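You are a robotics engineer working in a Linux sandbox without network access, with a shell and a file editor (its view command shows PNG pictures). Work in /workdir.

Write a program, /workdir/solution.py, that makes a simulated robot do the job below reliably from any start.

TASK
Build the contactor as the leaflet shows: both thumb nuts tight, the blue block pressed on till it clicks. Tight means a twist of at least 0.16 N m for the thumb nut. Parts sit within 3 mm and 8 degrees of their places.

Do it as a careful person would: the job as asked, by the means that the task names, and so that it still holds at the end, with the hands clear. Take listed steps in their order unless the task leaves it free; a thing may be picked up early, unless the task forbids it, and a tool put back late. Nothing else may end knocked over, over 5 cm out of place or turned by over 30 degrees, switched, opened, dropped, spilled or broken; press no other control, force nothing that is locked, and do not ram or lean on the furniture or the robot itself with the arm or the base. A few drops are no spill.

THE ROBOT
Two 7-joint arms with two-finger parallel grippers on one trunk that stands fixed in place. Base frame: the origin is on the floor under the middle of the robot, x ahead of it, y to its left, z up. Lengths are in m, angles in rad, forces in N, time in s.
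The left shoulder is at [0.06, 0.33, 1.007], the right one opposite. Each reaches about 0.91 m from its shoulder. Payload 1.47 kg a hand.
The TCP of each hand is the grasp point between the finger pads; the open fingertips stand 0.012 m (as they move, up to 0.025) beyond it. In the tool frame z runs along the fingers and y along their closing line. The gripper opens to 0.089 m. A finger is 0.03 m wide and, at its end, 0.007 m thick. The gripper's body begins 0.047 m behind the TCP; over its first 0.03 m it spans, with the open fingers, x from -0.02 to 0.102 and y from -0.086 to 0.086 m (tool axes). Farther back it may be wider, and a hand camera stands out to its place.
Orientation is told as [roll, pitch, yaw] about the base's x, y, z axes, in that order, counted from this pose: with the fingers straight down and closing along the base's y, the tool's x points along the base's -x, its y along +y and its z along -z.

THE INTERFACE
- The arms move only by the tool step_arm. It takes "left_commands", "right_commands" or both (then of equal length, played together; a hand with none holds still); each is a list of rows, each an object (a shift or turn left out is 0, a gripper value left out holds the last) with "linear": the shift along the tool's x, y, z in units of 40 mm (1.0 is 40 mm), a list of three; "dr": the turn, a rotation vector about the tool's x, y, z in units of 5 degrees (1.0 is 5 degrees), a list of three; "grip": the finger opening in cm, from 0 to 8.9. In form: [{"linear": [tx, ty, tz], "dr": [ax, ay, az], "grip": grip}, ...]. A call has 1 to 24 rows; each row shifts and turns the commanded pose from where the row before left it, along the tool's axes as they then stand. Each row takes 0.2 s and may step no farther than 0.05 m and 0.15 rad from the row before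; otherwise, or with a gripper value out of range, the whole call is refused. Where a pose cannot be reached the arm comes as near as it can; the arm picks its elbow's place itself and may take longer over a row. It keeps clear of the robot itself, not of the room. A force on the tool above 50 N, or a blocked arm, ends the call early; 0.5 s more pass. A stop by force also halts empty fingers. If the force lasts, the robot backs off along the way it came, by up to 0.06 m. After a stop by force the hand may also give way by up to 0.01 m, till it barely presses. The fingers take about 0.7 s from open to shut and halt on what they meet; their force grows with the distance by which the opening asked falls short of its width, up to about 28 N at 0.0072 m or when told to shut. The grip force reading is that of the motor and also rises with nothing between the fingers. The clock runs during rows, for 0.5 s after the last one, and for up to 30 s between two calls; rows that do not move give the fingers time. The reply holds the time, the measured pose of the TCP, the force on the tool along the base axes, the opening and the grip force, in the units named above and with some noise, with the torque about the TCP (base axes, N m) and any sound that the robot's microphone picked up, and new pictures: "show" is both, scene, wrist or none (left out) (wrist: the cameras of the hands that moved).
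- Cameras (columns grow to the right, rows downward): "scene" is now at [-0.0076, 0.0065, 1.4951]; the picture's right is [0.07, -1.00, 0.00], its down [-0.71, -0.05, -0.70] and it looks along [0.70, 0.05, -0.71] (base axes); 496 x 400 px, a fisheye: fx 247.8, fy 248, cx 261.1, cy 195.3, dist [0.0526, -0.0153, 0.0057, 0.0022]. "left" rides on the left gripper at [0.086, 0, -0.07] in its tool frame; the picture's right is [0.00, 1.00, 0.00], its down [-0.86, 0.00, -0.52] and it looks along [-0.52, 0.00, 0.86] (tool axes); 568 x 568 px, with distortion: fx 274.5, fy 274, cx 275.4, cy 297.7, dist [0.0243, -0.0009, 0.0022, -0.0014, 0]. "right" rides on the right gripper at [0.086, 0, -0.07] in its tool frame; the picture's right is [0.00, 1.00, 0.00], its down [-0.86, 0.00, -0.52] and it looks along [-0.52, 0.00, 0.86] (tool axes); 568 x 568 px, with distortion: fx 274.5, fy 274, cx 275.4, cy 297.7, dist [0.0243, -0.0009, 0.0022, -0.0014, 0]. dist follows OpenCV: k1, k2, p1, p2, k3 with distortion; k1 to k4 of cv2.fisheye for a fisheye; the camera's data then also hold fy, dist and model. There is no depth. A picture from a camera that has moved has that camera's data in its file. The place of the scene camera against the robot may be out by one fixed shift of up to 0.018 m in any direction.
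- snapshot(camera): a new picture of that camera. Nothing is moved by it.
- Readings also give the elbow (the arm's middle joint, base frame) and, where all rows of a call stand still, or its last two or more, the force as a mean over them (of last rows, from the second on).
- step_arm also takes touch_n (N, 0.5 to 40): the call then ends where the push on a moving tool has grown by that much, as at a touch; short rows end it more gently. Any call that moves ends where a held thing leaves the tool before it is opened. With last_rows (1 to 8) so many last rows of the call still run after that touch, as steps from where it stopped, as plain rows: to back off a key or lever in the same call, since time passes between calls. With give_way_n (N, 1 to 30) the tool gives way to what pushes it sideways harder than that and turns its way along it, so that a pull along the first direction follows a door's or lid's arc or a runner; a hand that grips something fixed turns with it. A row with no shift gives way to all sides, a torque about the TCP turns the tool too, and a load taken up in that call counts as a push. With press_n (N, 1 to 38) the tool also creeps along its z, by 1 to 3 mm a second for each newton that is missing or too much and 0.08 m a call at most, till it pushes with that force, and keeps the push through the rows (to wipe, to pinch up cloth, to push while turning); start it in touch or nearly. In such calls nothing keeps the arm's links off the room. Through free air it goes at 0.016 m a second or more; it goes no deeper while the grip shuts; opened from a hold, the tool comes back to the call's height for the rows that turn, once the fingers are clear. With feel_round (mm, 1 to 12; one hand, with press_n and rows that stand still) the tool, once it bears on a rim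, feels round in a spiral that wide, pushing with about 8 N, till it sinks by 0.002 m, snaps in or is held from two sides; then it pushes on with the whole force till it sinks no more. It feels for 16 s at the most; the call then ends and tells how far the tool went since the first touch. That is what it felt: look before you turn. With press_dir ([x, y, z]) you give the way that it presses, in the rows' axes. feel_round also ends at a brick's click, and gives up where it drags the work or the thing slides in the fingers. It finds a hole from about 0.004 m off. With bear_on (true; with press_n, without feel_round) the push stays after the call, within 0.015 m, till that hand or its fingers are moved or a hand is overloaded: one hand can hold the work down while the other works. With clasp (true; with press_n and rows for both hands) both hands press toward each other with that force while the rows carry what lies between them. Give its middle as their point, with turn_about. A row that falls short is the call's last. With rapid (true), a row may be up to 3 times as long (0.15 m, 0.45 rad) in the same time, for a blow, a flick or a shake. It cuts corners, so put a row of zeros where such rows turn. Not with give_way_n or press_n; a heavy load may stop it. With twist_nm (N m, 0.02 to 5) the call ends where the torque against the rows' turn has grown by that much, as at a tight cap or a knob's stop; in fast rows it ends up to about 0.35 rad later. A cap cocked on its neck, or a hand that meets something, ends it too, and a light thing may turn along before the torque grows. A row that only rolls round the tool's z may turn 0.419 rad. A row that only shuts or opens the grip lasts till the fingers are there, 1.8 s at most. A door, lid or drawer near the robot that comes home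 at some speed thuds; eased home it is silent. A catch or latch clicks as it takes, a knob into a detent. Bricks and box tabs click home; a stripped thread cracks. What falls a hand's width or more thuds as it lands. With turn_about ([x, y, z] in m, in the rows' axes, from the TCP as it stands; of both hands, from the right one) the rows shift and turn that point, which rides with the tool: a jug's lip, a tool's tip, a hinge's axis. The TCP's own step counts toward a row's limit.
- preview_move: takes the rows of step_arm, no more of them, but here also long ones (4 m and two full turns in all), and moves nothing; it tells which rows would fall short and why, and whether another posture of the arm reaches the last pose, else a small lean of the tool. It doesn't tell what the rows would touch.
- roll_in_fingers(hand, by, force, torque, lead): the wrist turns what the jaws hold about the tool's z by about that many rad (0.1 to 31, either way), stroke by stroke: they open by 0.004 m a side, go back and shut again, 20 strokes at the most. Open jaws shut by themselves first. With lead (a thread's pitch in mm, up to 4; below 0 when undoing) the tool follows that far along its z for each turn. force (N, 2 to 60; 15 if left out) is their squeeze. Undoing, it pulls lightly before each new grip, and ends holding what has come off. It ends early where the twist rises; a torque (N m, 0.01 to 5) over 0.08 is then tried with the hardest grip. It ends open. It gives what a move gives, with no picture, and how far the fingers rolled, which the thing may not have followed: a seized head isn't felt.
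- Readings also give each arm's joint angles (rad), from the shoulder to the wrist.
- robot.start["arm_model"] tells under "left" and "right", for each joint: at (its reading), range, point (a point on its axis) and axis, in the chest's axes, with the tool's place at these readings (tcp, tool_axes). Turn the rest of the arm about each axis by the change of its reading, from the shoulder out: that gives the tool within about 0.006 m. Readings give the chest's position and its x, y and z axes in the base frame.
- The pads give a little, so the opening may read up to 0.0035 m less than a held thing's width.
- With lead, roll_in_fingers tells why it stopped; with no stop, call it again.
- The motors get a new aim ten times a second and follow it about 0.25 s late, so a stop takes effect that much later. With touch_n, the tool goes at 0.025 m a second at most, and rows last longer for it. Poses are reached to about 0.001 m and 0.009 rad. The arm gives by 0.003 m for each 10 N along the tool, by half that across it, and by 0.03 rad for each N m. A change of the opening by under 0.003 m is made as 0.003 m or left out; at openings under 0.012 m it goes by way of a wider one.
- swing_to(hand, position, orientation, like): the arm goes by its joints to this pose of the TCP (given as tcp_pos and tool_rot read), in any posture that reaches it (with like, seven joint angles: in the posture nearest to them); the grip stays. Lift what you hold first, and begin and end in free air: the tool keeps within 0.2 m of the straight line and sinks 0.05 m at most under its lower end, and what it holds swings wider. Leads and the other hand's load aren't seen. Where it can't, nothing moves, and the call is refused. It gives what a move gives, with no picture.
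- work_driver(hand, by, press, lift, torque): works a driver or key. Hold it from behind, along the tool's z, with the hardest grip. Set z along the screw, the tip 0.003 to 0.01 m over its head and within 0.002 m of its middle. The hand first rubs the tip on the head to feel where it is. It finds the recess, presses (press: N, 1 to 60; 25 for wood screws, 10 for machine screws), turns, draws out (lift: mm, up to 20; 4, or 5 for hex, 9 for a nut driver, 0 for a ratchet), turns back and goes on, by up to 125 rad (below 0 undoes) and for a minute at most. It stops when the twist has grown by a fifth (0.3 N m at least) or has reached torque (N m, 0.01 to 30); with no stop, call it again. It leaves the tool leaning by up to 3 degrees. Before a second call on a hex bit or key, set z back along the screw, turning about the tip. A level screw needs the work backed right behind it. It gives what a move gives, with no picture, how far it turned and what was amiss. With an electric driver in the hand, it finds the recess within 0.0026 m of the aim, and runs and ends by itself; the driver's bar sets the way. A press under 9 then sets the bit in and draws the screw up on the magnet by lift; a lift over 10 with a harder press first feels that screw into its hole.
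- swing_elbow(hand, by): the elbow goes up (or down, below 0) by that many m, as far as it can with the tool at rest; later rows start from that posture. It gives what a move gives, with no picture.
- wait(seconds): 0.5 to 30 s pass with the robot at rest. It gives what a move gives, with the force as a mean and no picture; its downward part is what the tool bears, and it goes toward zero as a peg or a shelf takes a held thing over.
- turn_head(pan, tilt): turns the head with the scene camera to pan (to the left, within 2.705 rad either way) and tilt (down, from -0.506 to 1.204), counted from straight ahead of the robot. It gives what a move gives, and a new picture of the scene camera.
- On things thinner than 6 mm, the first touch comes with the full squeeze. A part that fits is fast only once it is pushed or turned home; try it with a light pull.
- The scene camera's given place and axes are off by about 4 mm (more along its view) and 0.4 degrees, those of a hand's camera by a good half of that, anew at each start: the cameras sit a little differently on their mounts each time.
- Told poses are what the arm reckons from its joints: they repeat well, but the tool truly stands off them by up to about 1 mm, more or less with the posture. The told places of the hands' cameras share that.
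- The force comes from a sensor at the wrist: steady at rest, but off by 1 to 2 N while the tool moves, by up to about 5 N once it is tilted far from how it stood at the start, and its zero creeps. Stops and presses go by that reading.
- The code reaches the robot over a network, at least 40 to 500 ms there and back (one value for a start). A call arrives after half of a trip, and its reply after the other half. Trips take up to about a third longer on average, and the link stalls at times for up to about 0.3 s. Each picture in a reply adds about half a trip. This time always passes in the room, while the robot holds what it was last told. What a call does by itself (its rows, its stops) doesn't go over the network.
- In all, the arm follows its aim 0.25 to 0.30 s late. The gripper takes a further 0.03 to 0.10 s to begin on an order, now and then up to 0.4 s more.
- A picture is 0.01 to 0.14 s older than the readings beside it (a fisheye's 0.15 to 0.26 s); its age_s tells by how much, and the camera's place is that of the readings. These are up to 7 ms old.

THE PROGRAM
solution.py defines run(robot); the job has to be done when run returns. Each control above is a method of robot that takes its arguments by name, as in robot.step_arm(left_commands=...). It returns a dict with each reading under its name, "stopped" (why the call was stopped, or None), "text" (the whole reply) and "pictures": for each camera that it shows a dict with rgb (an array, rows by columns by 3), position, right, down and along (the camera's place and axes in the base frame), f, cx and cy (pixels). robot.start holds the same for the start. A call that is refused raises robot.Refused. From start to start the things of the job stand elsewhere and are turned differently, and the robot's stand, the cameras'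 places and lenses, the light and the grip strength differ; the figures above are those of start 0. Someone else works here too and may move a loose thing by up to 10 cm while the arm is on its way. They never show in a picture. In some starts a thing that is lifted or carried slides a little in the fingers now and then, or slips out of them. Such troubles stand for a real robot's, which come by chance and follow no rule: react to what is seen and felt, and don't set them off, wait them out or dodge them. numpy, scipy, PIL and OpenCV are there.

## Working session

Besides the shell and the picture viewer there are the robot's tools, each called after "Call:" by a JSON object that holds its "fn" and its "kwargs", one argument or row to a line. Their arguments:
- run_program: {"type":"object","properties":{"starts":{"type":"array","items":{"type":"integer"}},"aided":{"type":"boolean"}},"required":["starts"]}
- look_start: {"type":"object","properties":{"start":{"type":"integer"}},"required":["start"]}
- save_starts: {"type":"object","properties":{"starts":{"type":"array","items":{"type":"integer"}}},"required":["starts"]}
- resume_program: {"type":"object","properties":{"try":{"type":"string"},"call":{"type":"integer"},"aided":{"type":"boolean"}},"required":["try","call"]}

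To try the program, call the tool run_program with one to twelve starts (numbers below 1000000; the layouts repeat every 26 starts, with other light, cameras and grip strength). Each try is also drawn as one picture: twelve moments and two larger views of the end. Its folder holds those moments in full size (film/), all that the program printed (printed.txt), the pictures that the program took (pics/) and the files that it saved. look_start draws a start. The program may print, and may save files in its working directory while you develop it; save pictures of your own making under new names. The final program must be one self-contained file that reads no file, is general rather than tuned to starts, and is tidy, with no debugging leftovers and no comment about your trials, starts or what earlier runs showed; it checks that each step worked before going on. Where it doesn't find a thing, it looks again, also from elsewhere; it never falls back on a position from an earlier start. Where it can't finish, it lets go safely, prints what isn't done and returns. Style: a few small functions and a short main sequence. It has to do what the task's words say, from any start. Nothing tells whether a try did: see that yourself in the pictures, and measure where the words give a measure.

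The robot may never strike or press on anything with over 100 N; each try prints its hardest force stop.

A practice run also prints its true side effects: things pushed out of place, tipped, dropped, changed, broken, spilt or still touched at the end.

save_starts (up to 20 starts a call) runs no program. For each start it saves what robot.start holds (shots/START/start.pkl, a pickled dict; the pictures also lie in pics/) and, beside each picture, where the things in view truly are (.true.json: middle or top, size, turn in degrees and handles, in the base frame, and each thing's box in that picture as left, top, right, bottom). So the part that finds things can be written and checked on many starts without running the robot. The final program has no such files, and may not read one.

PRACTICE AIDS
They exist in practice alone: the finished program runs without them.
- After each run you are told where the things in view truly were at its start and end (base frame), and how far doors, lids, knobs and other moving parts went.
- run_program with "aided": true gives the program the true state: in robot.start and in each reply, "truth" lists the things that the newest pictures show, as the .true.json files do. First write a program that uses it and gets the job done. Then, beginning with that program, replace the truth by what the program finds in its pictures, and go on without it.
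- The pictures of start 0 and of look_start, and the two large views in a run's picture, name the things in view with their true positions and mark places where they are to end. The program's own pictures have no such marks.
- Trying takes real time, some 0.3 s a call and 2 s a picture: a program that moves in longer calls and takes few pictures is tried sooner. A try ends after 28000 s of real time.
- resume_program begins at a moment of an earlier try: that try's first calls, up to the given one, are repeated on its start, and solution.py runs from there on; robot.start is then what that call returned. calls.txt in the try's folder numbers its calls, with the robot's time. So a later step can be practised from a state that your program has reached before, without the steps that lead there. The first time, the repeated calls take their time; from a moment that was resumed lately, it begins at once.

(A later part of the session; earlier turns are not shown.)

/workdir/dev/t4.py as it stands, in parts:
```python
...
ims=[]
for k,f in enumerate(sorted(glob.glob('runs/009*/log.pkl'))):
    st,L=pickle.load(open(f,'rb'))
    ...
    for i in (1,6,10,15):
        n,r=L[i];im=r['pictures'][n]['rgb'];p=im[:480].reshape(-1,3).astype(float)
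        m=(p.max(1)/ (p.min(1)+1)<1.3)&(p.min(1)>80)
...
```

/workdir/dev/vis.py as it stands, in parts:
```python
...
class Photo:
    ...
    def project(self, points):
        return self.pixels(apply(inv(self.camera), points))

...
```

View /workdir/pics/a.png

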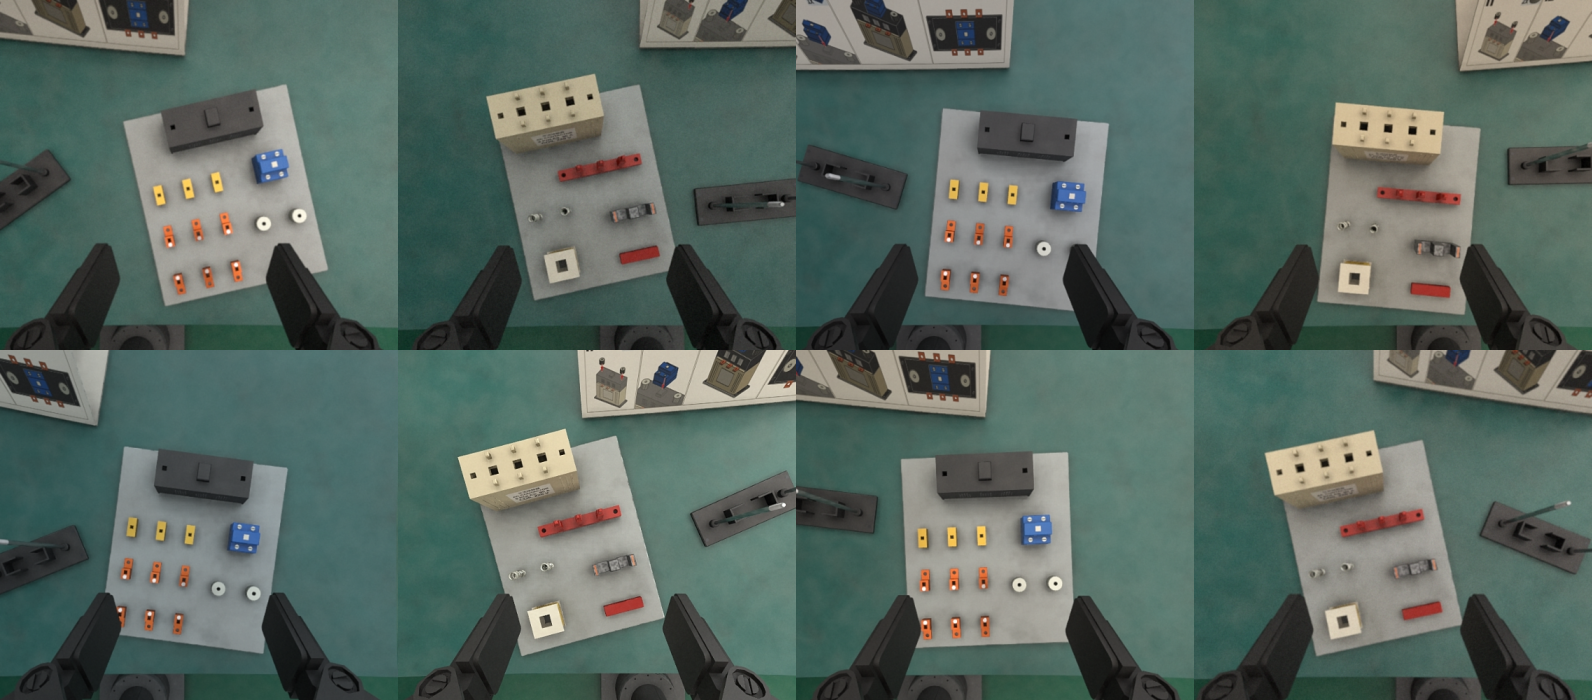

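```bash
cd /workdir; cat > dev/t5.py <<'E'
import pickle,glob,sys;sys.path.insert(0,'dev')
from vis import *
rows=[]
for f,i in zip(sorted(glob.glob('runs/009*/log.pkl')),(1,0,8,8,5,4,7,8)):
    st,L=pickle.load(open(f,'rb'))
    c=np.mean([t['centre'] for t in L[1][1]['truth'] if 'spring' in t['name']],0)
    n,r=L[i];ph=Photo(r['pictures'][n]);uv=ph.project(c)
    g=np.log(ph.image.mean(2)+10)
    d=abs(g-cv2.medianBlur(g,5))
    th=np.minimum(cv2.morphologyEx(g,cv2.MORPH_CLOSE,cv2.getStructuringElement(2,(5,5)))-cv2.morphologyEx(g,cv2.MORPH_OPEN,cv2.getStructuringElement(2,(5,5))),1)
    k=cv2.getStructuringElement(2,(7,7))
    t2=cv2.morphologyEx(ph.image[...,0],cv2.MORPH_TOPHAT,k);t2=cv2.morphologyEx(t2,cv2.MORPH_CLOSE,k)
    o=[ph.rgb[:,:,::-1].copy(),np.repeat((th*255).astype(np.uint8)[...,None],3,2),np.repeat(np.clip(t2*3,0,255).astype(np.uint8)[...,None],3,2)]
    rows.append(np.vstack([cv2.resize(cv2.getRectSubPix(a,(140,100),tuple(np.round(uv)+.5)),None,fx=2.6,fy=2.6,interpolation=cv2.INTER_CUBIC) for a in (o[0],o[2])]))
cv2.imwrite('pics/a.png',np.vstack([np.hstack(rows[:4]),np.hstack(rows[4:])]))
E
python3 dev/t5.py
```

```text
(no output)
```

View /workdir/pics/a.png

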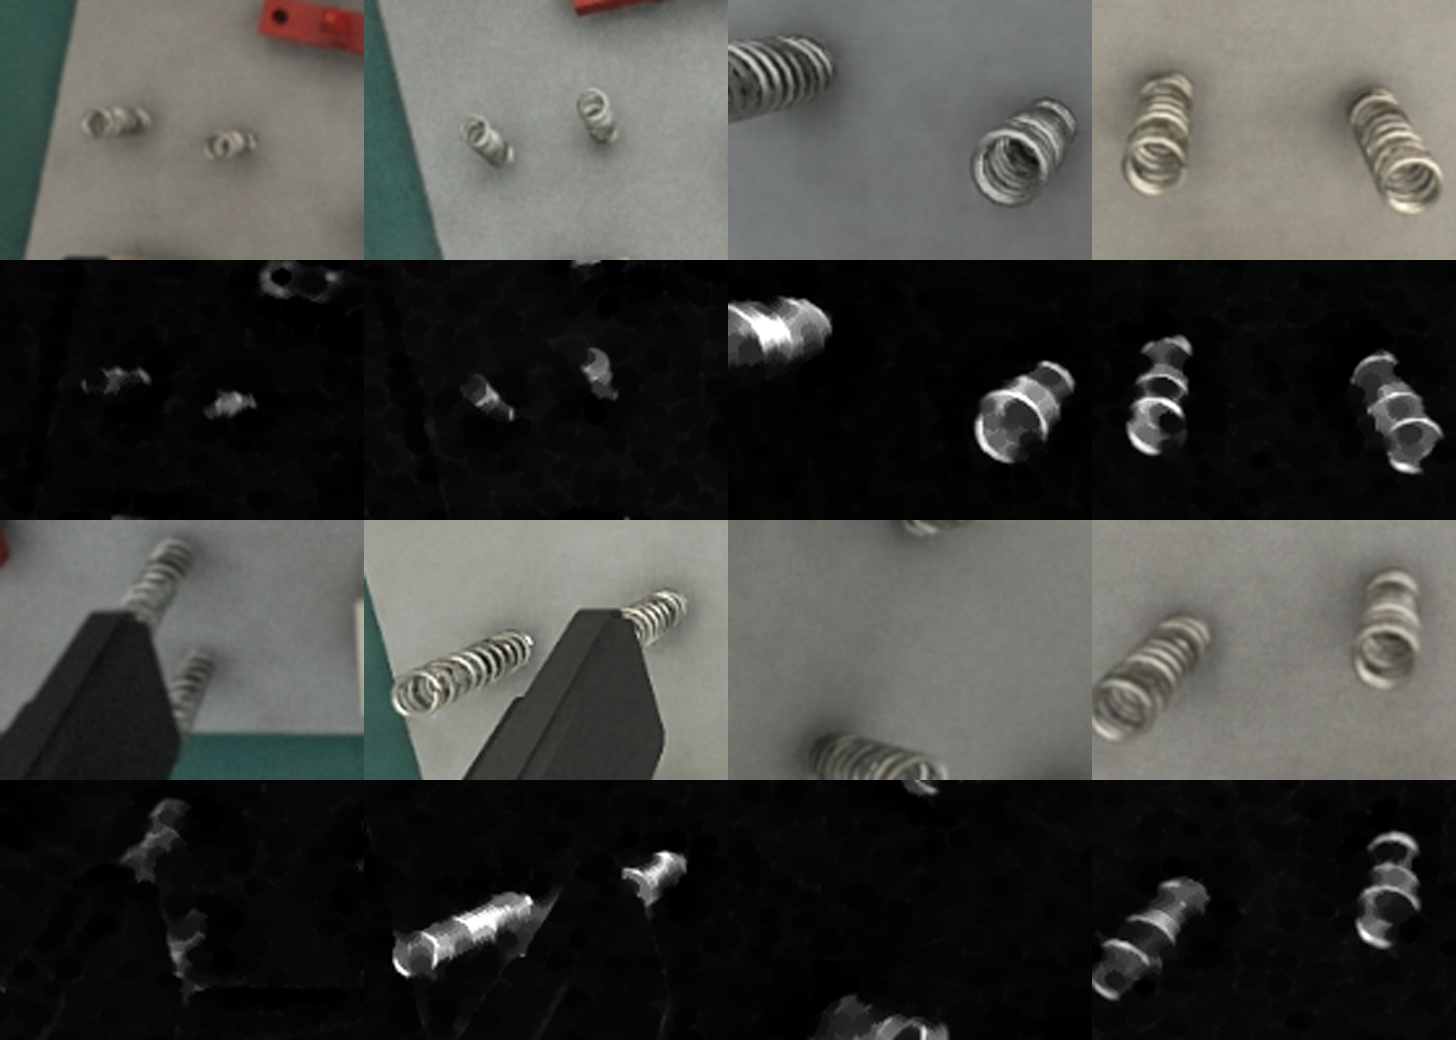

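```bash
cd /workdir && ls -la . dev runs pics | head -150
```

```text
.:
total 36
drwxr-xr-x  7 agent agent 4096 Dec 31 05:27 .
drwxr-xr-x 22 root  root  4096 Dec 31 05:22 ..
drwxr-xr-x  2 agent agent 4096 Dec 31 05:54 dev
drwxr-xr-x  2 agent agent 4096 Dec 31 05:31 pics
drwxr-xr-x 16 agent agent 4096 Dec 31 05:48 runs
drwxr-xr-x 28 agent agent 4096 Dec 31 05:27 shots
-rw-r--r--  1 agent agent 6078 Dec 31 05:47 solution.py
drwxr-xr-x  3 agent agent 4096 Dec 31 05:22 start0

dev:
total 116
drwxr-xr-x 2 agent agent  4096 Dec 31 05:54 .
drwxr-xr-x 7 agent agent  4096 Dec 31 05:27 ..
-rw-r--r-- 1 agent agent   591 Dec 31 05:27 e1.py
-rw-r--r-- 1 agent agent  1651 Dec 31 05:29 e2.py
-rw-r--r-- 1 agent agent  2427 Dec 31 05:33 e3.py
-rw-r--r-- 1 agent agent  1838 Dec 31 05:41 e4.py
-rw-r--r-- 1 agent agent   491 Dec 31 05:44 e5.py
-rw-r--r-- 1 agent agent   824 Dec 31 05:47 e6.py
-rw-r--r-- 1 agent agent 10862 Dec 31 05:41 fit.pkl
-rw-r--r-- 1 agent agent  3198 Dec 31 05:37 fit1.py
-rw-r--r-- 1 agent agent  4038 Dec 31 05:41 fitm.py
-rw-r--r-- 1 agent agent  1226 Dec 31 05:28 kin.py
-rw-r--r-- 1 agent agent  5254 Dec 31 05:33 lib.py
-rwxr-xr-x 1 agent agent    96 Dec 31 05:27 mk.sh
-rw-r--r-- 1 agent agent   294 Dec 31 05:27 mont.py
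-rw-r--r-- 1 agent agent   441 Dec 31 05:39 ov1.py
-rw-r--r-- 1 agent agent   748 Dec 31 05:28 show.py
-rw-r--r-- 1 agent agent   394 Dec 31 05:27 t1.py
-rw-r--r-- 1 agent agent   884 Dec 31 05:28 t2.py
-rw-r--r-- 1 agent agent   689 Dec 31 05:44 t3.py
-rw-r--r-- 1 agent agent   662 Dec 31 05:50 t4.py
-rw-r--r-- 1 agent agent  1084 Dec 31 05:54 t5.py
-rw-r--r-- 1 agent agent   545 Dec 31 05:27 tab.py
-rw-r--r-- 1 agent agent  8023 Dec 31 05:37 vis.py

pics:
total 7644
drwxr-xr-x 2 agent agent    4096 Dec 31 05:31 .
drwxr-xr-x 7 agent agent    4096 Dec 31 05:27 ..
-rw-r--r-- 1 agent agent 1110484 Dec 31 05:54 a.png
-rw-r--r-- 1 agent agent 1238027 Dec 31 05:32 b.png
-rw-r--r-- 1 agent agent 2762699 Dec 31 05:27 sc0.png
-rw-r--r-- 1 agent agent 2697128 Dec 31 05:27 sc9.png

runs:
total 64
drwxr-xr-x 16 agent agent 4096 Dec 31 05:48 .
drwxr-xr-x  7 agent agent 4096 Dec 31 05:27 ..
drwxr-xr-x  3 agent agent 4096 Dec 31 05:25 002_start1
drwxr-xr-x  4 agent agent 4096 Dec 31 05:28 004_start6
drwxr-xr-x  4 agent agent 4096 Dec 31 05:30 005_start3
drwxr-xr-x  4 agent agent 4096 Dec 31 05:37 006_start3
drwxr-xr-x  4 agent agent 4096 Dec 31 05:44 007_start3
drwxr-xr-x  4 agent agent 4096 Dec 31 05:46 008_start3
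drwxr-xr-x  4 agent agent 4096 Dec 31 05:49 009_start27
drwxr-xr-x  4 agent agent 4096 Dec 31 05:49 009_start31
drwxr-xr-x  4 agent agent 4096 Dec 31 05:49 009_start32
drwxr-xr-x  4 agent agent 4096 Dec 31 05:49 009_start35
drwxr-xr-x  4 agent agent 4096 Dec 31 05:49 009_start40
drwxr-xr-x  4 agent agent 4096 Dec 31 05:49 009_start44
drwxr-xr-x  4 agent agent 4096 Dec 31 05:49 009_start46
drwxr-xr-x  4 agent agent 4096 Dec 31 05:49 009_start47
runs/009_start{27,31,32,35,40,44,46,47} (9 views per hand): survey+calib views log.pkl (aided truth)
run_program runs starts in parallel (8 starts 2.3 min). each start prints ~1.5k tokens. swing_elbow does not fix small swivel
```

```bash
cd /workdir && cat dev/lib.py dev/vis.py
```

```text
import numpy as np, cv2, pickle, json
from scipy.spatial.transform import Rotation as Rot
DOWN=np.diag([-1.,1.,-1.])
def rot_of(rpy): return Rot.from_euler('xyz',rpy).as_matrix()@DOWN
def orient(yaw=0,pitch=0,roll=0): return rot_of([roll,pitch,yaw])
def rpy_of(R): return Rot.from_matrix(R@DOWN.T).as_euler('xyz')
def cam_R(p): return np.array([p['right'],p['down'],p['along']],float)
def Kof(p): return np.array([[p['f'],0,p['cx']],[0,p['fy'],p['cy']],[0,0,1.]])
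def project(p,P):
    P=np.asarray(P,float); sh=P.shape[:-1]
    Q=(P.reshape(-1,3)-np.array(p['position']))@cam_R(p).T
    x=Q[:,0]/Q[:,2];y=Q[:,1]/Q[:,2]
    d=p['dist']
    if p['model']=='fisheye':
        r=np.hypot(x,y)+1e-12;t=np.arctan(r)
        td=t*(1+d[0]*t**2+d[1]*t**4+d[2]*t**6+d[3]*t**8); xd=x*td/r;yd=y*td/r
    else:
        r2=x*x+y*y;k=1+d[0]*r2+d[1]*r2**2+d[4]*r2**3
        xd=x*k+2*d[2]*x*y+d[3]*(r2+2*x*x);yd=y*k+d[2]*(r2+2*y*y)+2*d[3]*x*y
    return np.stack([xd*p['f']+p['cx'],yd*p['fy']+p['cy']],-1).reshape(*sh,2)
def rays(p,uv):
    uv=np.asarray(uv,float).reshape(-1,1,2)
    if p['model']=='fisheye': n=cv2.fisheye.undistortPoints(uv,Kof(p),np.array(p['dist'],float))
    else: n=cv2.undistortPoints(uv,Kof(p),np.array(p['dist'],float))
    n=n.reshape(-1,2)
    return np.c_[n,np.ones(len(n))]@cam_R(p)
def hit(p,uv,z):
    r=rays(p,uv);o=np.array(p['position']);return o+r*((z-o[2])/r[:,2])[:,None]
def tri(obs):
    A=np.zeros((3,3));b=np.zeros(3)
    for p,uv in obs:
        r=rays(p,uv)[0];r/=np.linalg.norm(r);M=np.eye(3)-np.outer(r,r);A+=M;b+=M@np.array(p['position'])
    return np.linalg.solve(A,b)
class Arm:
    def __init__(s,robot,name,st=None):
        s.robot=robot;s.name=name;s.take(st or robot.start);s.sync()
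    def take(s,r):
        s.r=r;s.mp=np.array(r[s.name+'_tcp_pos']);s.mR=rot_of(r[s.name+'_tool_rot']);return r
    def sync(s): s.p=s.mp.copy();s.R=s.mR.copy()
    def rows(s,p,R,step=0.04,turn=0.14,p0=None,R0=None):
        p0=s.p if p0 is None else p0;R0=s.R if R0 is None else R0
        rv=Rot.from_matrix(R0.T@R).as_rotvec();d=np.array(p)-p0
        n=max(1,int(np.ceil(max(np.linalg.norm(d)/step,np.linalg.norm(rv)/turn))))
        out=[]
        for i in range(n):
            Ri=R0@Rot.from_rotvec(rv*i/n).as_matrix()
            out.append({'linear':(Ri.T@d/n/0.04).tolist(),'dr':(np.degrees(rv)/n/5).tolist()})
        return out
    def step(s,rows,**kw):
        return s.take(s.robot.step_arm(**{s.name+'_commands':rows},**kw))
    def go(s,p=None,R=None,grip=None,step=0.04,turn=0.14,show=None,still=0,**kw):
        p=s.p if p is None else np.array(p,float);R=s.R if R is None else R
        rows=s.rows(p,R,step,turn,s.mp,s.mR)+[{} for _ in range(still)]
        if grip is not None: rows[0]['grip']=grip*100
        while rows:
            k=dict(kw)
            if show and len(rows)<=24:k['show']=show
            r=s.step(rows[:24],**k);rows=rows[24:]
            if r['stopped']:
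                s.sync();return r
        s.p=p;s.R=R
        return r
    def err(s): return np.round((s.mp-s.p)*1000,1),np.round(np.degrees(Rot.from_matrix(s.mR@s.R.T).as_rotvec()),2)
def Rz(a): return Rot.from_euler('z',a,degrees=True).as_matrix()
def Ry(a): return Rot.from_euler('y',a,degrees=True).as_matrix()
def Rx(a): return Rot.from_euler('x',a,degrees=True).as_matrix()
def tool(head=0,tilt=0,roll=0): return Rz(head)@Rx(roll)@Ry(-tilt)@np.diag([1.,-1,-1])
CAM=np.array([0.086,0,-0.07]); CAMDIR=np.array([-0.5167,0,0.8562])
np.set_printoptions(precision=4,suppress=True,linewidth=150)
def swing(A,p,R,like):
    r=A.take(A.robot.swing_to(hand=A.name,position=list(map(float,p)),orientation=rpy_of(R).tolist(),like=list(map(float,like))));A.p=np.array(p,float);A.R=R;return r
def view(A,target,dist,head,tilt,roll=0):
    R=tool(head,tilt,roll);p=np.array(target)-R@(CAMDIR*dist+CAM)
    r=A.go(p,R,show='wrist',still=1)
    e=A.err()
    if np.abs(e[0]).max()>2 or np.abs(e[1]).max()>1 or r['stopped']:
        print('short',target,e,r['stopped']);A.sync()
    return r['pictures'][A.name]
class Kin:
    def __init__(s,start,name):
        m=start['arm_model'][name]
        s.at=np.array(m['at']);s.lim=np.array(m['range']);s.pt=np.array(m['point'])+np.array(start['chest position'])
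        s.ax=np.array(m['axis']);s.ax/=np.linalg.norm(s.ax,axis=1)[:,None]
        s.tcp=np.array(m['tcp'])+np.array(start['chest position']);s.R0=Rot.from_matrix(np.array(m['tool_axes']).T).as_matrix()
    def fk(s,q,jac=False):
        R=np.eye(3);t=np.zeros(3);A=[];P=[]
        Rs=Rot.from_rotvec(s.ax*(np.array(q)-s.at)[:,None]).as_matrix()
        for i in range(7):
            A.append(R@s.ax[i]);P.append(R@s.pt[i]+t)
            t=t+R@(s.pt[i]-Rs[i]@s.pt[i]);R=R@Rs[i]
        p=R@s.tcp+t
        if not jac: return p,R@s.R0
        A=np.array(A);P=np.array(P)
        return p,R@s.R0,np.c_[np.cross(A,p-P),A].T,P
    def ik(s,p,R,q,it=200):
        q=np.array(q,float)
        for _ in range(it):
            a,B,J,_p=s.fk(q,True)
            e=np.r_[p-a,Rot.from_matrix(R@B.T).as_rotvec()]
            if np.abs(e).max()<1e-5:break
            dq=J.T@np.linalg.solve(J@J.T+1e-4*np.eye(6),e)
            dq*=min(1,0.2/np.abs(dq).max())
            q=np.clip(q+dq,s.lim[:,0],s.lim[:,1])
        return q,np.abs(e).max()
import cv2
import numpy as np
from scipy.ndimage import map_coordinates
from scipy.spatial.transform import Rotation

MM = 0.001


def pose(x=0.0, y=0.0, z=0.0, yaw=0.0):
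    return nudge([x, y, z, 0, 0, np.radians(yaw)])


def nudge(d):
    T = np.eye(4)
    T[:3, 3], T[:3, :3] = d[:3], Rotation.from_rotvec(d[3:]).as_matrix()
    return T


def apply(T, points):
    return points @ T[:3, :3].T + T[:3, 3]


inv = np.linalg.inv


def yaw_of(T):
    return np.degrees(np.arctan2(T[1, 0], T[0, 0]))


def vec(T):
    return np.r_[T[:3, 3], Rotation.from_matrix(T[:3, :3]).as_rotvec()]


def box(w, d, z0, z1, x=0, y=0):
    return (x, y, w / 2, d / 2, z0, z1, 0)


def rod(dia, z0, z1, x=0, y=0):
    return (x, y, dia / 2, dia / 2, z0, z1, 1)


class Shape:
    """Upright boxes and rods; one of no height is a mark on a face."""

    def __init__(self, *pieces, like=None):
        self.pieces = np.array(pieces, float) * ([MM] * 6 + [1])
        self.solids = self.pieces[self.pieces[:, 5] > self.pieces[:, 4]]
        ref = self.pieces if like is None else like.pieces
        rows = np.vstack([self.outline(p, q) for p, q in zip(self.pieces, ref)])
        if like is None:
            self.piece_of = np.concatenate([[i] * len(self.outline(p, p)) for i, p in enumerate(self.pieces)])
            p, t, radius, mark = rows[:, :3], rows[:, 3:6], rows[:, 6], rows[:, 7]
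            a = np.where(np.abs(t[:, 2:]) > .5, [1., 0, 0], [0, 0, 1.])
            b = np.cross(t, a)
            filled = sum(self.holds(p + 1e-4 * (i * a + j * b)).astype(int) for i in (-1, 1) for j in (-1, 1))
            self.keep = (filled % 2 == 1) | (mark > 0) | (radius != 0)
            self.piece_of = self.piece_of[self.keep]
        else:
            self.keep = like.keep
        rows = rows[self.keep]
        self.points, self.tangents, self.radius = rows[:, :3], rows[:, 3:6], rows[:, 6]

    @staticmethod
    def outline(piece, ref):
        x, y, a, b, z0, z1, is_rod = piece
        out = []

        def spaced(length):
            n = max(1, int(length / (0.8 * MM + length / 40)))
            return (np.arange(n)[:, None] + .5) / n

        def line(p, q, length, radius=0.0):
            p, q = np.array(p), np.array(q)
            s = spaced(length)
            out.append(np.c_[p + s * (q - p), np.tile(np.r_[(q - p) / np.linalg.norm(q - p), radius, z0 == z1], (len(s), 1))])
        corners = [(x - a, y - b), (x + a, y - b), (x + a, y + b), (x - a, y + b)]
        for z in ([z0] if ref[4] == ref[5] else [z0, z1]):
            if is_rod:
                w = 2 * np.pi * spaced(2 * np.pi * ref[2])
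                out.append(np.c_[x + a * np.cos(w), y + a * np.sin(w), z + 0 * w, -np.sin(w), np.cos(w), 0 * w, 0 * w, 0 * w + (z0 == z1)])
            else:
                for i in range(4):
                    line((*corners[i], z), (*corners[(i + 1) % 4], z), 2 * ref[2 + i % 2])
        if ref[5] > ref[4]:
            for c, r in ([((x, y), a), ((x, y), -a)] if is_rod else [(c, 0) for c in corners]):
                line((*c, z0), (*c, z1), ref[5] - ref[4], r)
        return np.vstack(out)

    def holds(self, points):
        x, y, a, b, z0, z1, is_rod = self.solids.T
        u, v, z = (points[:, :1] - x) / a, (points[:, 1:2] - y) / b, points[:, 2:]
        across = np.where(is_rod, np.hypot(u, v), np.maximum(abs(u), abs(v)))
        return ((across < 1) & (z > z0) & (z < z1)).any(1)

    def hides(self, eye, points, grow=-0.1 * MM):
        x, y, a, b, z0, z1, is_rod = self.solids.T
        d = points - eye + 1e-12
        lo = (np.c_[x - a, y - b, z0] - grow - eye) / d[:, None]
        hi = (np.c_[x + a, y + b, z1] + grow - eye) / d[:, None]
        near, far = np.minimum(lo, hi).max(2), np.maximum(lo, hi).min(2)
        ox, oy, dd = x - eye[0], y - eye[1], (d[:, :2] ** 2).sum(1)[:, None]
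        mid = (d[:, :1] * ox + d[:, 1:2] * oy) / dd
        half = np.sqrt(np.maximum(mid ** 2 - (ox ** 2 + oy ** 2 - (a + grow) ** 2) / dd, 0))
        near = np.where(is_rod, np.maximum(near, mid - half), near)
        far = np.where(is_rod, np.minimum(far, mid + half), far)
        return (np.maximum(near, 0) < np.minimum(far, 1)).any(1)

    def edge_points(self, eye):
        side = np.cross(self.points - eye, [0, 0, 1])
        return self.points + side * (self.radius / np.linalg.norm(side, axis=1))[:, None]


import functools
@functools.lru_cache(None)
def fingers(gap):
    lean = np.arcsin((gap / MM / 2 - 9) / 55)
    tip, y = 55 * np.cos(lean) - 30, gap / MM / 2
    return Shape(box(46, 172, -150, -47),
                 *[p for s in (-1, 1) for p in (box(32, 7, tip - 40, tip + .5, 0, s * (y + 3.5)),
                                                box(22, 12, tip - 46, tip - 10, 0, s * (y + 9)),
                                                box(30, 38, tip - 70, tip - 34, 0, s * (y + 21)))])


class Photo:
    def __init__(self, picture, gap=0.089):
        self.told = np.eye(4)
        self.told[:3, 3] = picture['position']
        self.told[:3, :3] = Rotation.from_matrix(np.array([picture['right'], picture['down'], picture['along']]).T).as_matrix()
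        self.camera = self.told
        self.focal, self.centre = np.array([picture['f'], picture['fy']]), np.array([picture['cx'], picture['cy']])
        self.dist = picture['dist']
        self.rgb = picture['rgb']
        self.image = cv2.GaussianBlur(picture['rgb'].astype(np.float32), (0, 0), 0.6)
        self.gap = gap

    def pixels(self, q):
        k1, k2, p1, p2, k3 = self.dist
        x, y = q[..., 0] / q[..., 2], q[..., 1] / q[..., 2]
        r = np.minimum(x * x + y * y, 4)
        return np.stack([x * k + 2 * p1 * x * y + p2 * (r + 2 * x * x), y * k + p1 * (r + 2 * y * y) + 2 * p2 * x * y], -1) * self.focal + self.centre

    def project(self, points):
        return self.pixels(apply(inv(self.camera), points))

    def colours(self, uv):
        flat = uv.reshape(-1, 2)[:, ::-1].T
        return np.stack([map_coordinates(self.image[..., c], flat, order=1, mode='nearest') for c in range(3)], -1).reshape(*uv.shape[:-1], 3)


MOUNT = np.eye(4)
MOUNT[:3, 3] = [0.0862, 0, -0.0708]
MOUNT[:3, :3] = np.array([[0, 1, 0], [-0.8557, 0, -0.5175], [-0.5175, 0, 0.8557]]).T


def visible_edges(photo, shape, T, others=()):
    eye = photo.camera[:3, 3]
    local = shape.edge_points(apply(inv(T), eye))
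    world = apply(T, local)
    uv = photo.project(world)
    ok = (uv > 6).all(1) & (uv < np.array(photo.image.shape[1::-1]) - 7).all(1) & (apply(inv(photo.camera), world)[:, 2] > .02)
    ok &= ~shape.hides(apply(inv(T), eye), local)
    for s, U in [(fingers(photo.gap), photo.told @ inv(MOUNT)), *others]:
        ok &= ~s.hides(apply(inv(U), eye), apply(inv(U), world), 0.5 * MM)
    along = photo.project(apply(T, local + MM * shape.tangents)) - uv
    length = np.linalg.norm(along, axis=1)
    normal = along[:, ::-1] * [1, -1] / (length[:, None] + 1e-9)
    i = np.flatnonzero(ok & (length > .25))
    d = uv[i][None] - uv[i][:, None]
    across = abs((d * normal[i][:, None]).sum(2))
    crowded = ((np.linalg.norm(d, axis=2) < 6) & (across > .6) & (across < 2.8) & (abs(normal[i] @ normal[i].T) > .985)).any(1)
    i = i[~crowded]
    return i, local[i], uv[i], normal[i]


def edge_offsets(photo, uv, normal, reach):
    s = np.arange(-reach - 1, reach + 1.01, .5)
    along = normal[:, ::-1] * [-1, 1]
    grid = uv[:, None, None] + s[:, None, None] * normal[:, None, None] + np.array([-1., 0, 1])[:, None] * along[:, None, None]
    profile = photo.colours(grid).mean(2)
    g = np.linalg.norm(profile[:, 2:] - profile[:, :-2], axis=2)
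    left, mid, right = g[:, :-2], g[:, 1:-1], g[:, 2:]
    s = s[2:-2]
    score = np.where((mid >= left) & (mid > right), mid * np.exp(-(s / reach) ** 2), 0)
    k = np.arange(len(uv)), score.argmax(1)
    offset = s[k[1]] + .25 * (right[k] - left[k]) / np.maximum(2 * mid[k] - left[k] - right[k], 1e-6)
    strength = np.where(score[k] > 0, mid[k], 0)
    return np.where(strength > 0, offset, 0), strength
```

```bash
cd /workdir && cat dev/fitm.py dev/fit1.py dev/e6.py dev/show.py; nproc; free -g
```

```text
import sys,pickle;sys.path.insert(0,'dev')
from vis import *
np.set_printoptions(precision=3,suppress=True,linewidth=150)
S=(-1,1)
def m_base(p): return [box(p['L'],p['W'],0,p['h'])]+[q for s in S for q in (
  box(p['t'],p['iw']+2*p['t'],p['h'],p['wh'],s*(p['il']+p['t'])/2),
  *[box((p['il']-p['gap'])/2,p['t'],p['h'],p['wh'],s*(p['il']+p['gap'])/4,k*(p['iw']+p['t'])/2) for k in S],
  rod(p['cd'],p['h'],p['ch'],s*p['sx']),rod(p['sd'],p['ch'],p['top'],s*p['sx']))]
def m_pad(p): return [box(p['L'],p['W'],0,p['h'])]
def m_core(p): return [box(p['L'],p['W'],0,p['h']),box(p['cw'],p['W'],p['h'],p['top'])]+[box(p['ow'],p['W'],p['h'],p['top'],s*(p['L']-p['ow'])/2) for s in S]+[box(p['sw'],p['W'],p['top'],p['top'],s*p['sx']) for s in S]
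def m_coil(p): return [box(p['L'],p['W'],0,p['t']),box(p['L'],p['W'],p['h']-p['t'],p['h']),box(p['hl'],p['hw'],p['h'],p['h'])]
def m_carrier(p): return [box(p['L'],p['W'],p['z0'],p['z1']),box(68,16,0,p['z0'])]+[q for k in(-1,0,1) for q in (box(p['pl'],p['pw'],p['z1'],p['z2'],k*p['px']),box(p['nl'],p['nw'],p['z2'],p['top'],k*p['px']))]+[rod(p['hd'],p['z1'],p['z1'],s*p['sx']) for s in S]
def m_housing(p): return [box(p['L'],p['W'],0,p['h'])]+[q for k in(-1,0,1) for q in (box(p['pl'],p['pw'],p['h'],p['h'],k*p['px']),*[box(p['nl'],p['nw'],p['h'],p['top'],k*p['px'],s*p['ny']) for s in S])]+[box(p['hl'],p['hw'],p['h'],p['h'],s*p['sx']) for s in S]
def m_terminal(p): return [box(p['W'],p['bl'],0,p['h'],0,-18+p['bl']/2),box(p['W'],p['ll'],0,p['t'],0,-18+p['bl']+p['ll']/2),box(p['hl'],p['hw'],p['h'],p['h'],0,p['hy']),rod(p['dd'],p['dz'],p['dz'],0,p['dy']),rod(p['ed'],p['t'],p['t'],0,p['ey'])]
def m_bridge(p): return [box(p['L'],p['W'],0,p['h']),box(p['hl'],p['hw'],p['h'],p['h'])]
def m_cover(p): return [box(p['L'],p['W'],p['z0'],p['h']),box(p['bl'],p['bw'],p['h'],p['top'])]+[box(p['hl'],p['hw'],p['h'],p['h'],s*p['sx']) for s in S]
def m_block(p): return [box(p['L'],p['W'],0,p['h']),box(p['bl'],p['bw'],p['h'],p['top']),box(p['q'],p['q'],p['qz'],p['qz'])]+[rod(p['d'],p['dz'],p['dz'],s*p['sx'],k*p['sy']) for s in S for k in S]
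def m_nut(p): return [rod(p['d'],0,p['h']),rod(p['hd'],p['h'],p['h'])]
P=dict(base=dict(L=176,W=66,h=6,t=3,iw=20,il=70,wh=18,gap=24,cd=13,ch=10,sx=62,sd=6,top=128),
 pad=dict(L=67,W=18,h=8),core=dict(L=68,W=18,h=10,cw=16,ow=8,top=36,sw=2.5,sx=30),coil=dict(L=48,W=46,t=2,h=24,hl=17.5,hw=19.5),
 carrier=dict(L=141,W=18,z0=5,z1=15,pl=10,pw=10,z2=41,px=34,nl=5,nw=5,top=52,hd=7.5,sx=62),
 housing=dict(L=150,W=58,h=70,pl=11.5,pw=11.5,px=34,nl=4.5,nw=4.5,top=80,ny=18,hl=7.5,hw=7.5,sx=62),
 terminal=dict(W=14,bl=20,ll=16,h=10,t=3,hl=6,hw=6,hy=-5,dd=6.5,dz=11,dy=-12,ed=6,ey=11),
 bridge=dict(L=14,W=32,h=9,hl=6,hw=6),cover=dict(L=150,W=58,z0=4,h=37,bl=20,bw=26,top=43,hl=7.5,hw=7.5,sx=62),
 block=dict(L=43.5,W=45.5,h=24,bl=43.5,bw=19.5,top=31,q=8,qz=32.4,d=7,dz=24.5,sx=11,sy=16),nut=dict(d=23,h=14,hd=6.3))
M={k:globals()['m_'+k] for k in P}
OBJ=[('base','base',pose(.602,0,.74,-91))]+[('lmat',n,pose(x,y,.748,-90)) for n,x,y in(('pad',.584,.196),('core',.659,.196),('coil',.599,.326),('carrier',.744,.231),('housing',.829,.292))]
for y in(-.16,-.21,-.26): OBJ+=[('rmat','terminal',pose(.574,y,.748,90)),('rmat','terminal',pose(.658,y,.748,-90)),('rmat','bridge',pose(.73,y,.748,-90))]
OBJ+=[('rmat','cover',pose(.825,-.27,.748,-90)),('rmat','block',pose(.735,-.35,.748,-90)),('rmat','nut',pose(.645,-.32,.748,-90)),('rmat','nut',pose(.645,-.38,.748,-90))]
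st,LOG=pickle.load(open('runs/006_start3/log.pkl','rb'))
PH=[(t,n,Photo(r['pictures'][n],r[n+'_finger_gap'])) for t,n,r in LOG[:54]]
def overlay(ph,items,sc=3,crop=None):
    im=cv2.resize(ph.rgb[:,:,::-1],None,fx=sc,fy=sc,interpolation=cv2.INTER_CUBIC);al=[]
    for sh,T,oth in items:
        i,l,uv,n=visible_edges(ph,sh,T,oth);al.append(uv)
        for u in uv: cv2.circle(im,tuple(np.round(((u+.5)*sc-.5)*8).astype(int)),6,(0,255,0),-1,cv2.LINE_AA,3)
    if crop:
        c=np.vstack(al);c=((c.min(0)+c.max(0))/2*sc)
        im=cv2.getRectSubPix(im,crop,tuple(map(float,np.round(c)+.5)))
    return im
exec(open('dev/fitm.py').read())
import scipy.sparse as sp
CAL={'left':np.eye(4),'right':np.eye(4)}
PO=[o[2].copy() for o in OBJ]
DV=[np.zeros(6) for _ in PH]
import os
if os.path.exists('dev/fit.pkl') and len(sys.argv)>1:
    CAL,PO,DV,P0=pickle.load(open('dev/fit.pkl','rb'))
    for k in P:
        if k not in sys.argv[1:]: P[k].update({a:b for a,b in P0[k].items() if a in P[k]})
    sched=[(4,0,1),(4,1,1),(3,1,1),(3,1,1),(2,1,1),(2,1,1),(2,1,1)]
else: sched=[(7,0,0),(5,0,0),(4,0,0),(4,0,1),(4,1,1),(3,1,1),(3,1,1),(2,1,1),(2,1,1)]
keys=[(k,a) for k in P for a in P[k]]
for reach,dims,views in sched:
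    SH={k:Shape(*M[k](P[k])) for k in P}
    DS={(k,a):Shape(*M[k]({**P[k],a:P[k][a]+.01}),like=SH[k]) for k,a in keys} if dims else {}
    N=12+6*len(OBJ)+6*len(PH)+len(keys);H=np.zeros((N,N));g=np.zeros(N);res={}
    for vi,(tag,hand,ph) in enumerate(PH):
        ph.camera=ph.told@CAL[hand]@nudge(DV[vi])
        for oi,(t,k,_) in enumerate(OBJ):
            if t!=tag: continue
            T=PO[oi]
            i,l,uv,n=visible_edges(ph,SH[k],T,[(SH[o[1]],PO[j]) for j,o in enumerate(OBJ) if j!=oi and o[0]==tag and o[1] not in('terminal','bridge')])
            if len(i)<5: continue
            off,s=edge_offsets(ph,uv,n,reach)
            w=np.clip(s/15,0,1)**2*np.maximum(1-(off/(reach*.7))**2,0)**2
            res.setdefault(k,[]).append(off[s>10])
            q=apply(inv(ph.camera)@T,l);E=np.eye(6)*1e-6
            Jc=np.array([((ph.pixels(apply(nudge(-e),q))-uv)*n).sum(1)/1e-6 for e in E]).T
            Jo=np.array([((ph.project(apply(T@nudge(e),l))-uv)*n).sum(1)/1e-6 for e in E]).T
            cols=list(range(6) if hand=='left' else range(6,12))+list(12+6*oi+np.arange(6))+list(12+6*len(OBJ)+6*vi+np.arange(6));J=[Jc,Jo,Jc]
            eye=apply(inv(T),ph.camera[:3,3])
            for ki,key in enumerate(keys):
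                if key[0]==k and dims:
                    J.append((((ph.project(apply(T,DS[key].edge_points(eye)[i]))-uv)*n).sum(1)/.01)[:,None]);cols.append(N-len(keys)+ki)
            J=np.hstack(J);H[np.ix_(cols,cols)]+=J.T@(J*w[:,None]);g[cols]+=J.T@(w*off)
    sv=np.array([.0003]*3+[.0005]*3) if views else np.full(6,1e-7)
    sig=np.r_[[.005]*3,[.01]*3,[.005]*3,[.01]*3,np.tile([.003,.003,.0002 if views else 1e-7,1e-7,1e-7,.02],len(OBJ)),np.tile(sv,len(PH)),np.full(len(keys),1.)]
    H+=np.diag(1/sig**2);a=12+6*len(OBJ);g[a:a+6*len(PH)]-=np.concatenate(DV)/np.tile(sv,len(PH))**2
    for oi in range(len(OBJ)): H[12+6*oi+2,12+6*oi+2]+=1e10;g[12+6*oi+2]-=1e10*(PO[oi][2,3]-OBJ[oi][2][2,3])
    d=np.linalg.solve(H,g)
    CAL['left']=CAL['left']@nudge(d[:6]);CAL['right']=CAL['right']@nudge(d[6:12])
    for oi in range(len(OBJ)): PO[oi]=PO[oi]@nudge(d[12+6*oi:18+6*oi])
    for vi in range(len(PH)): DV[vi]=DV[vi]+d[a+6*vi:a+6*vi+6]
    for ki,(k,b) in enumerate(keys): P[k][b]+=d[N-len(keys)+ki]
    print(reach,{k:round(float(np.median(abs(np.concatenate(v)))),2) for k,v in res.items()})
for h in CAL: print(h,vec(CAL[h])*1000)
for k in P: print(k,' '.join(f'{a}={b:.2f}' for a,b in P[k].items()))
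for o,T in zip(OBJ,PO): print(o[1],T[:3,3]*1000,round(yaw_of(T),2))
print(np.std(DV,0)*1000)
pickle.dump((CAL,PO,DV,P),open('dev/fit.pkl','wb'))

def run(robot):
    LOG=[]
    L=Arm(robot,'left');R=Arm(robot,'right')
    swing(L,[0.5,0.36,1.03],tool(0,15),[0,0,0,2,0,1,0])
    swing(R,[0.5,-0.36,1.03],tool(0,15),[0,0,0,2,0,1,0])
    for A,s in ((L,1),(R,-1)):
        V=[(.56,.27,1.0,0,25),(.67,.27,.98,0,31),(.62,.03,1.0,0,31),(.62,.2,.95,0,15),(.70,.26,.87,0,30),(.63,.27,.87,-90,0),(.63,.27,.87,0,0),(.63,.27,.87,90,0),(.66,.33,.835,0,5)]
        for x,y,z,h,t in V:
            r=A.go([x,y*s,z],tool(h,t),show='wrist',still=1);LOG.append((A.name,r))
            if np.abs(A.err()[0]).max()>3: print('short',x,y,z,h,t,A.err())
        q=r[A.name+'_joint angles']
        r=A.take(robot.swing_elbow(hand=A.name,by=0.1));print(q,r[A.name+'_joint angles'],A.err()[0])
        A.go([0.5,0.36*s,1.03],tool(0,15))
    pickle.dump((robot.start,LOG),open('log.pkl','wb'))
import sys,cv2,numpy as np
# usage: show.py out scale cols rot180 files...
out,sc,cols,rot=sys.argv[1],float(sys.argv[2]),int(sys.argv[3]),int(sys.argv[4])
ims=[]
for f in sys.argv[5:]:
    crop=None
    if ':' in f:
        f,c=f.split(':');crop=list(map(int,c.split(',')))
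    im=cv2.imread(f)
    if rot: im=im[::-1,::-1]
    if crop: im=im[crop[1]:crop[3],crop[0]:crop[2]]
    ims.append(cv2.resize(im,None,fx=sc,fy=sc,interpolation=cv2.INTER_CUBIC if sc>=1 else cv2.INTER_AREA))
h=max(i.shape[0] for i in ims);w=max(i.shape[1] for i in ims)
ims=[cv2.copyMakeBorder(i,0,h-i.shape[0],0,w-i.shape[1],0) for i in ims]
while len(ims)%cols: ims.append(ims[0]*0)
cv2.imwrite(out,np.vstack([np.hstack(ims[i:i+cols]) for i in range(0,len(ims),cols)]))
2
               total        used        free      shared  buff/cache   available
Mem:               3           0           3           0           0           3
Swap:              0           0           0
```

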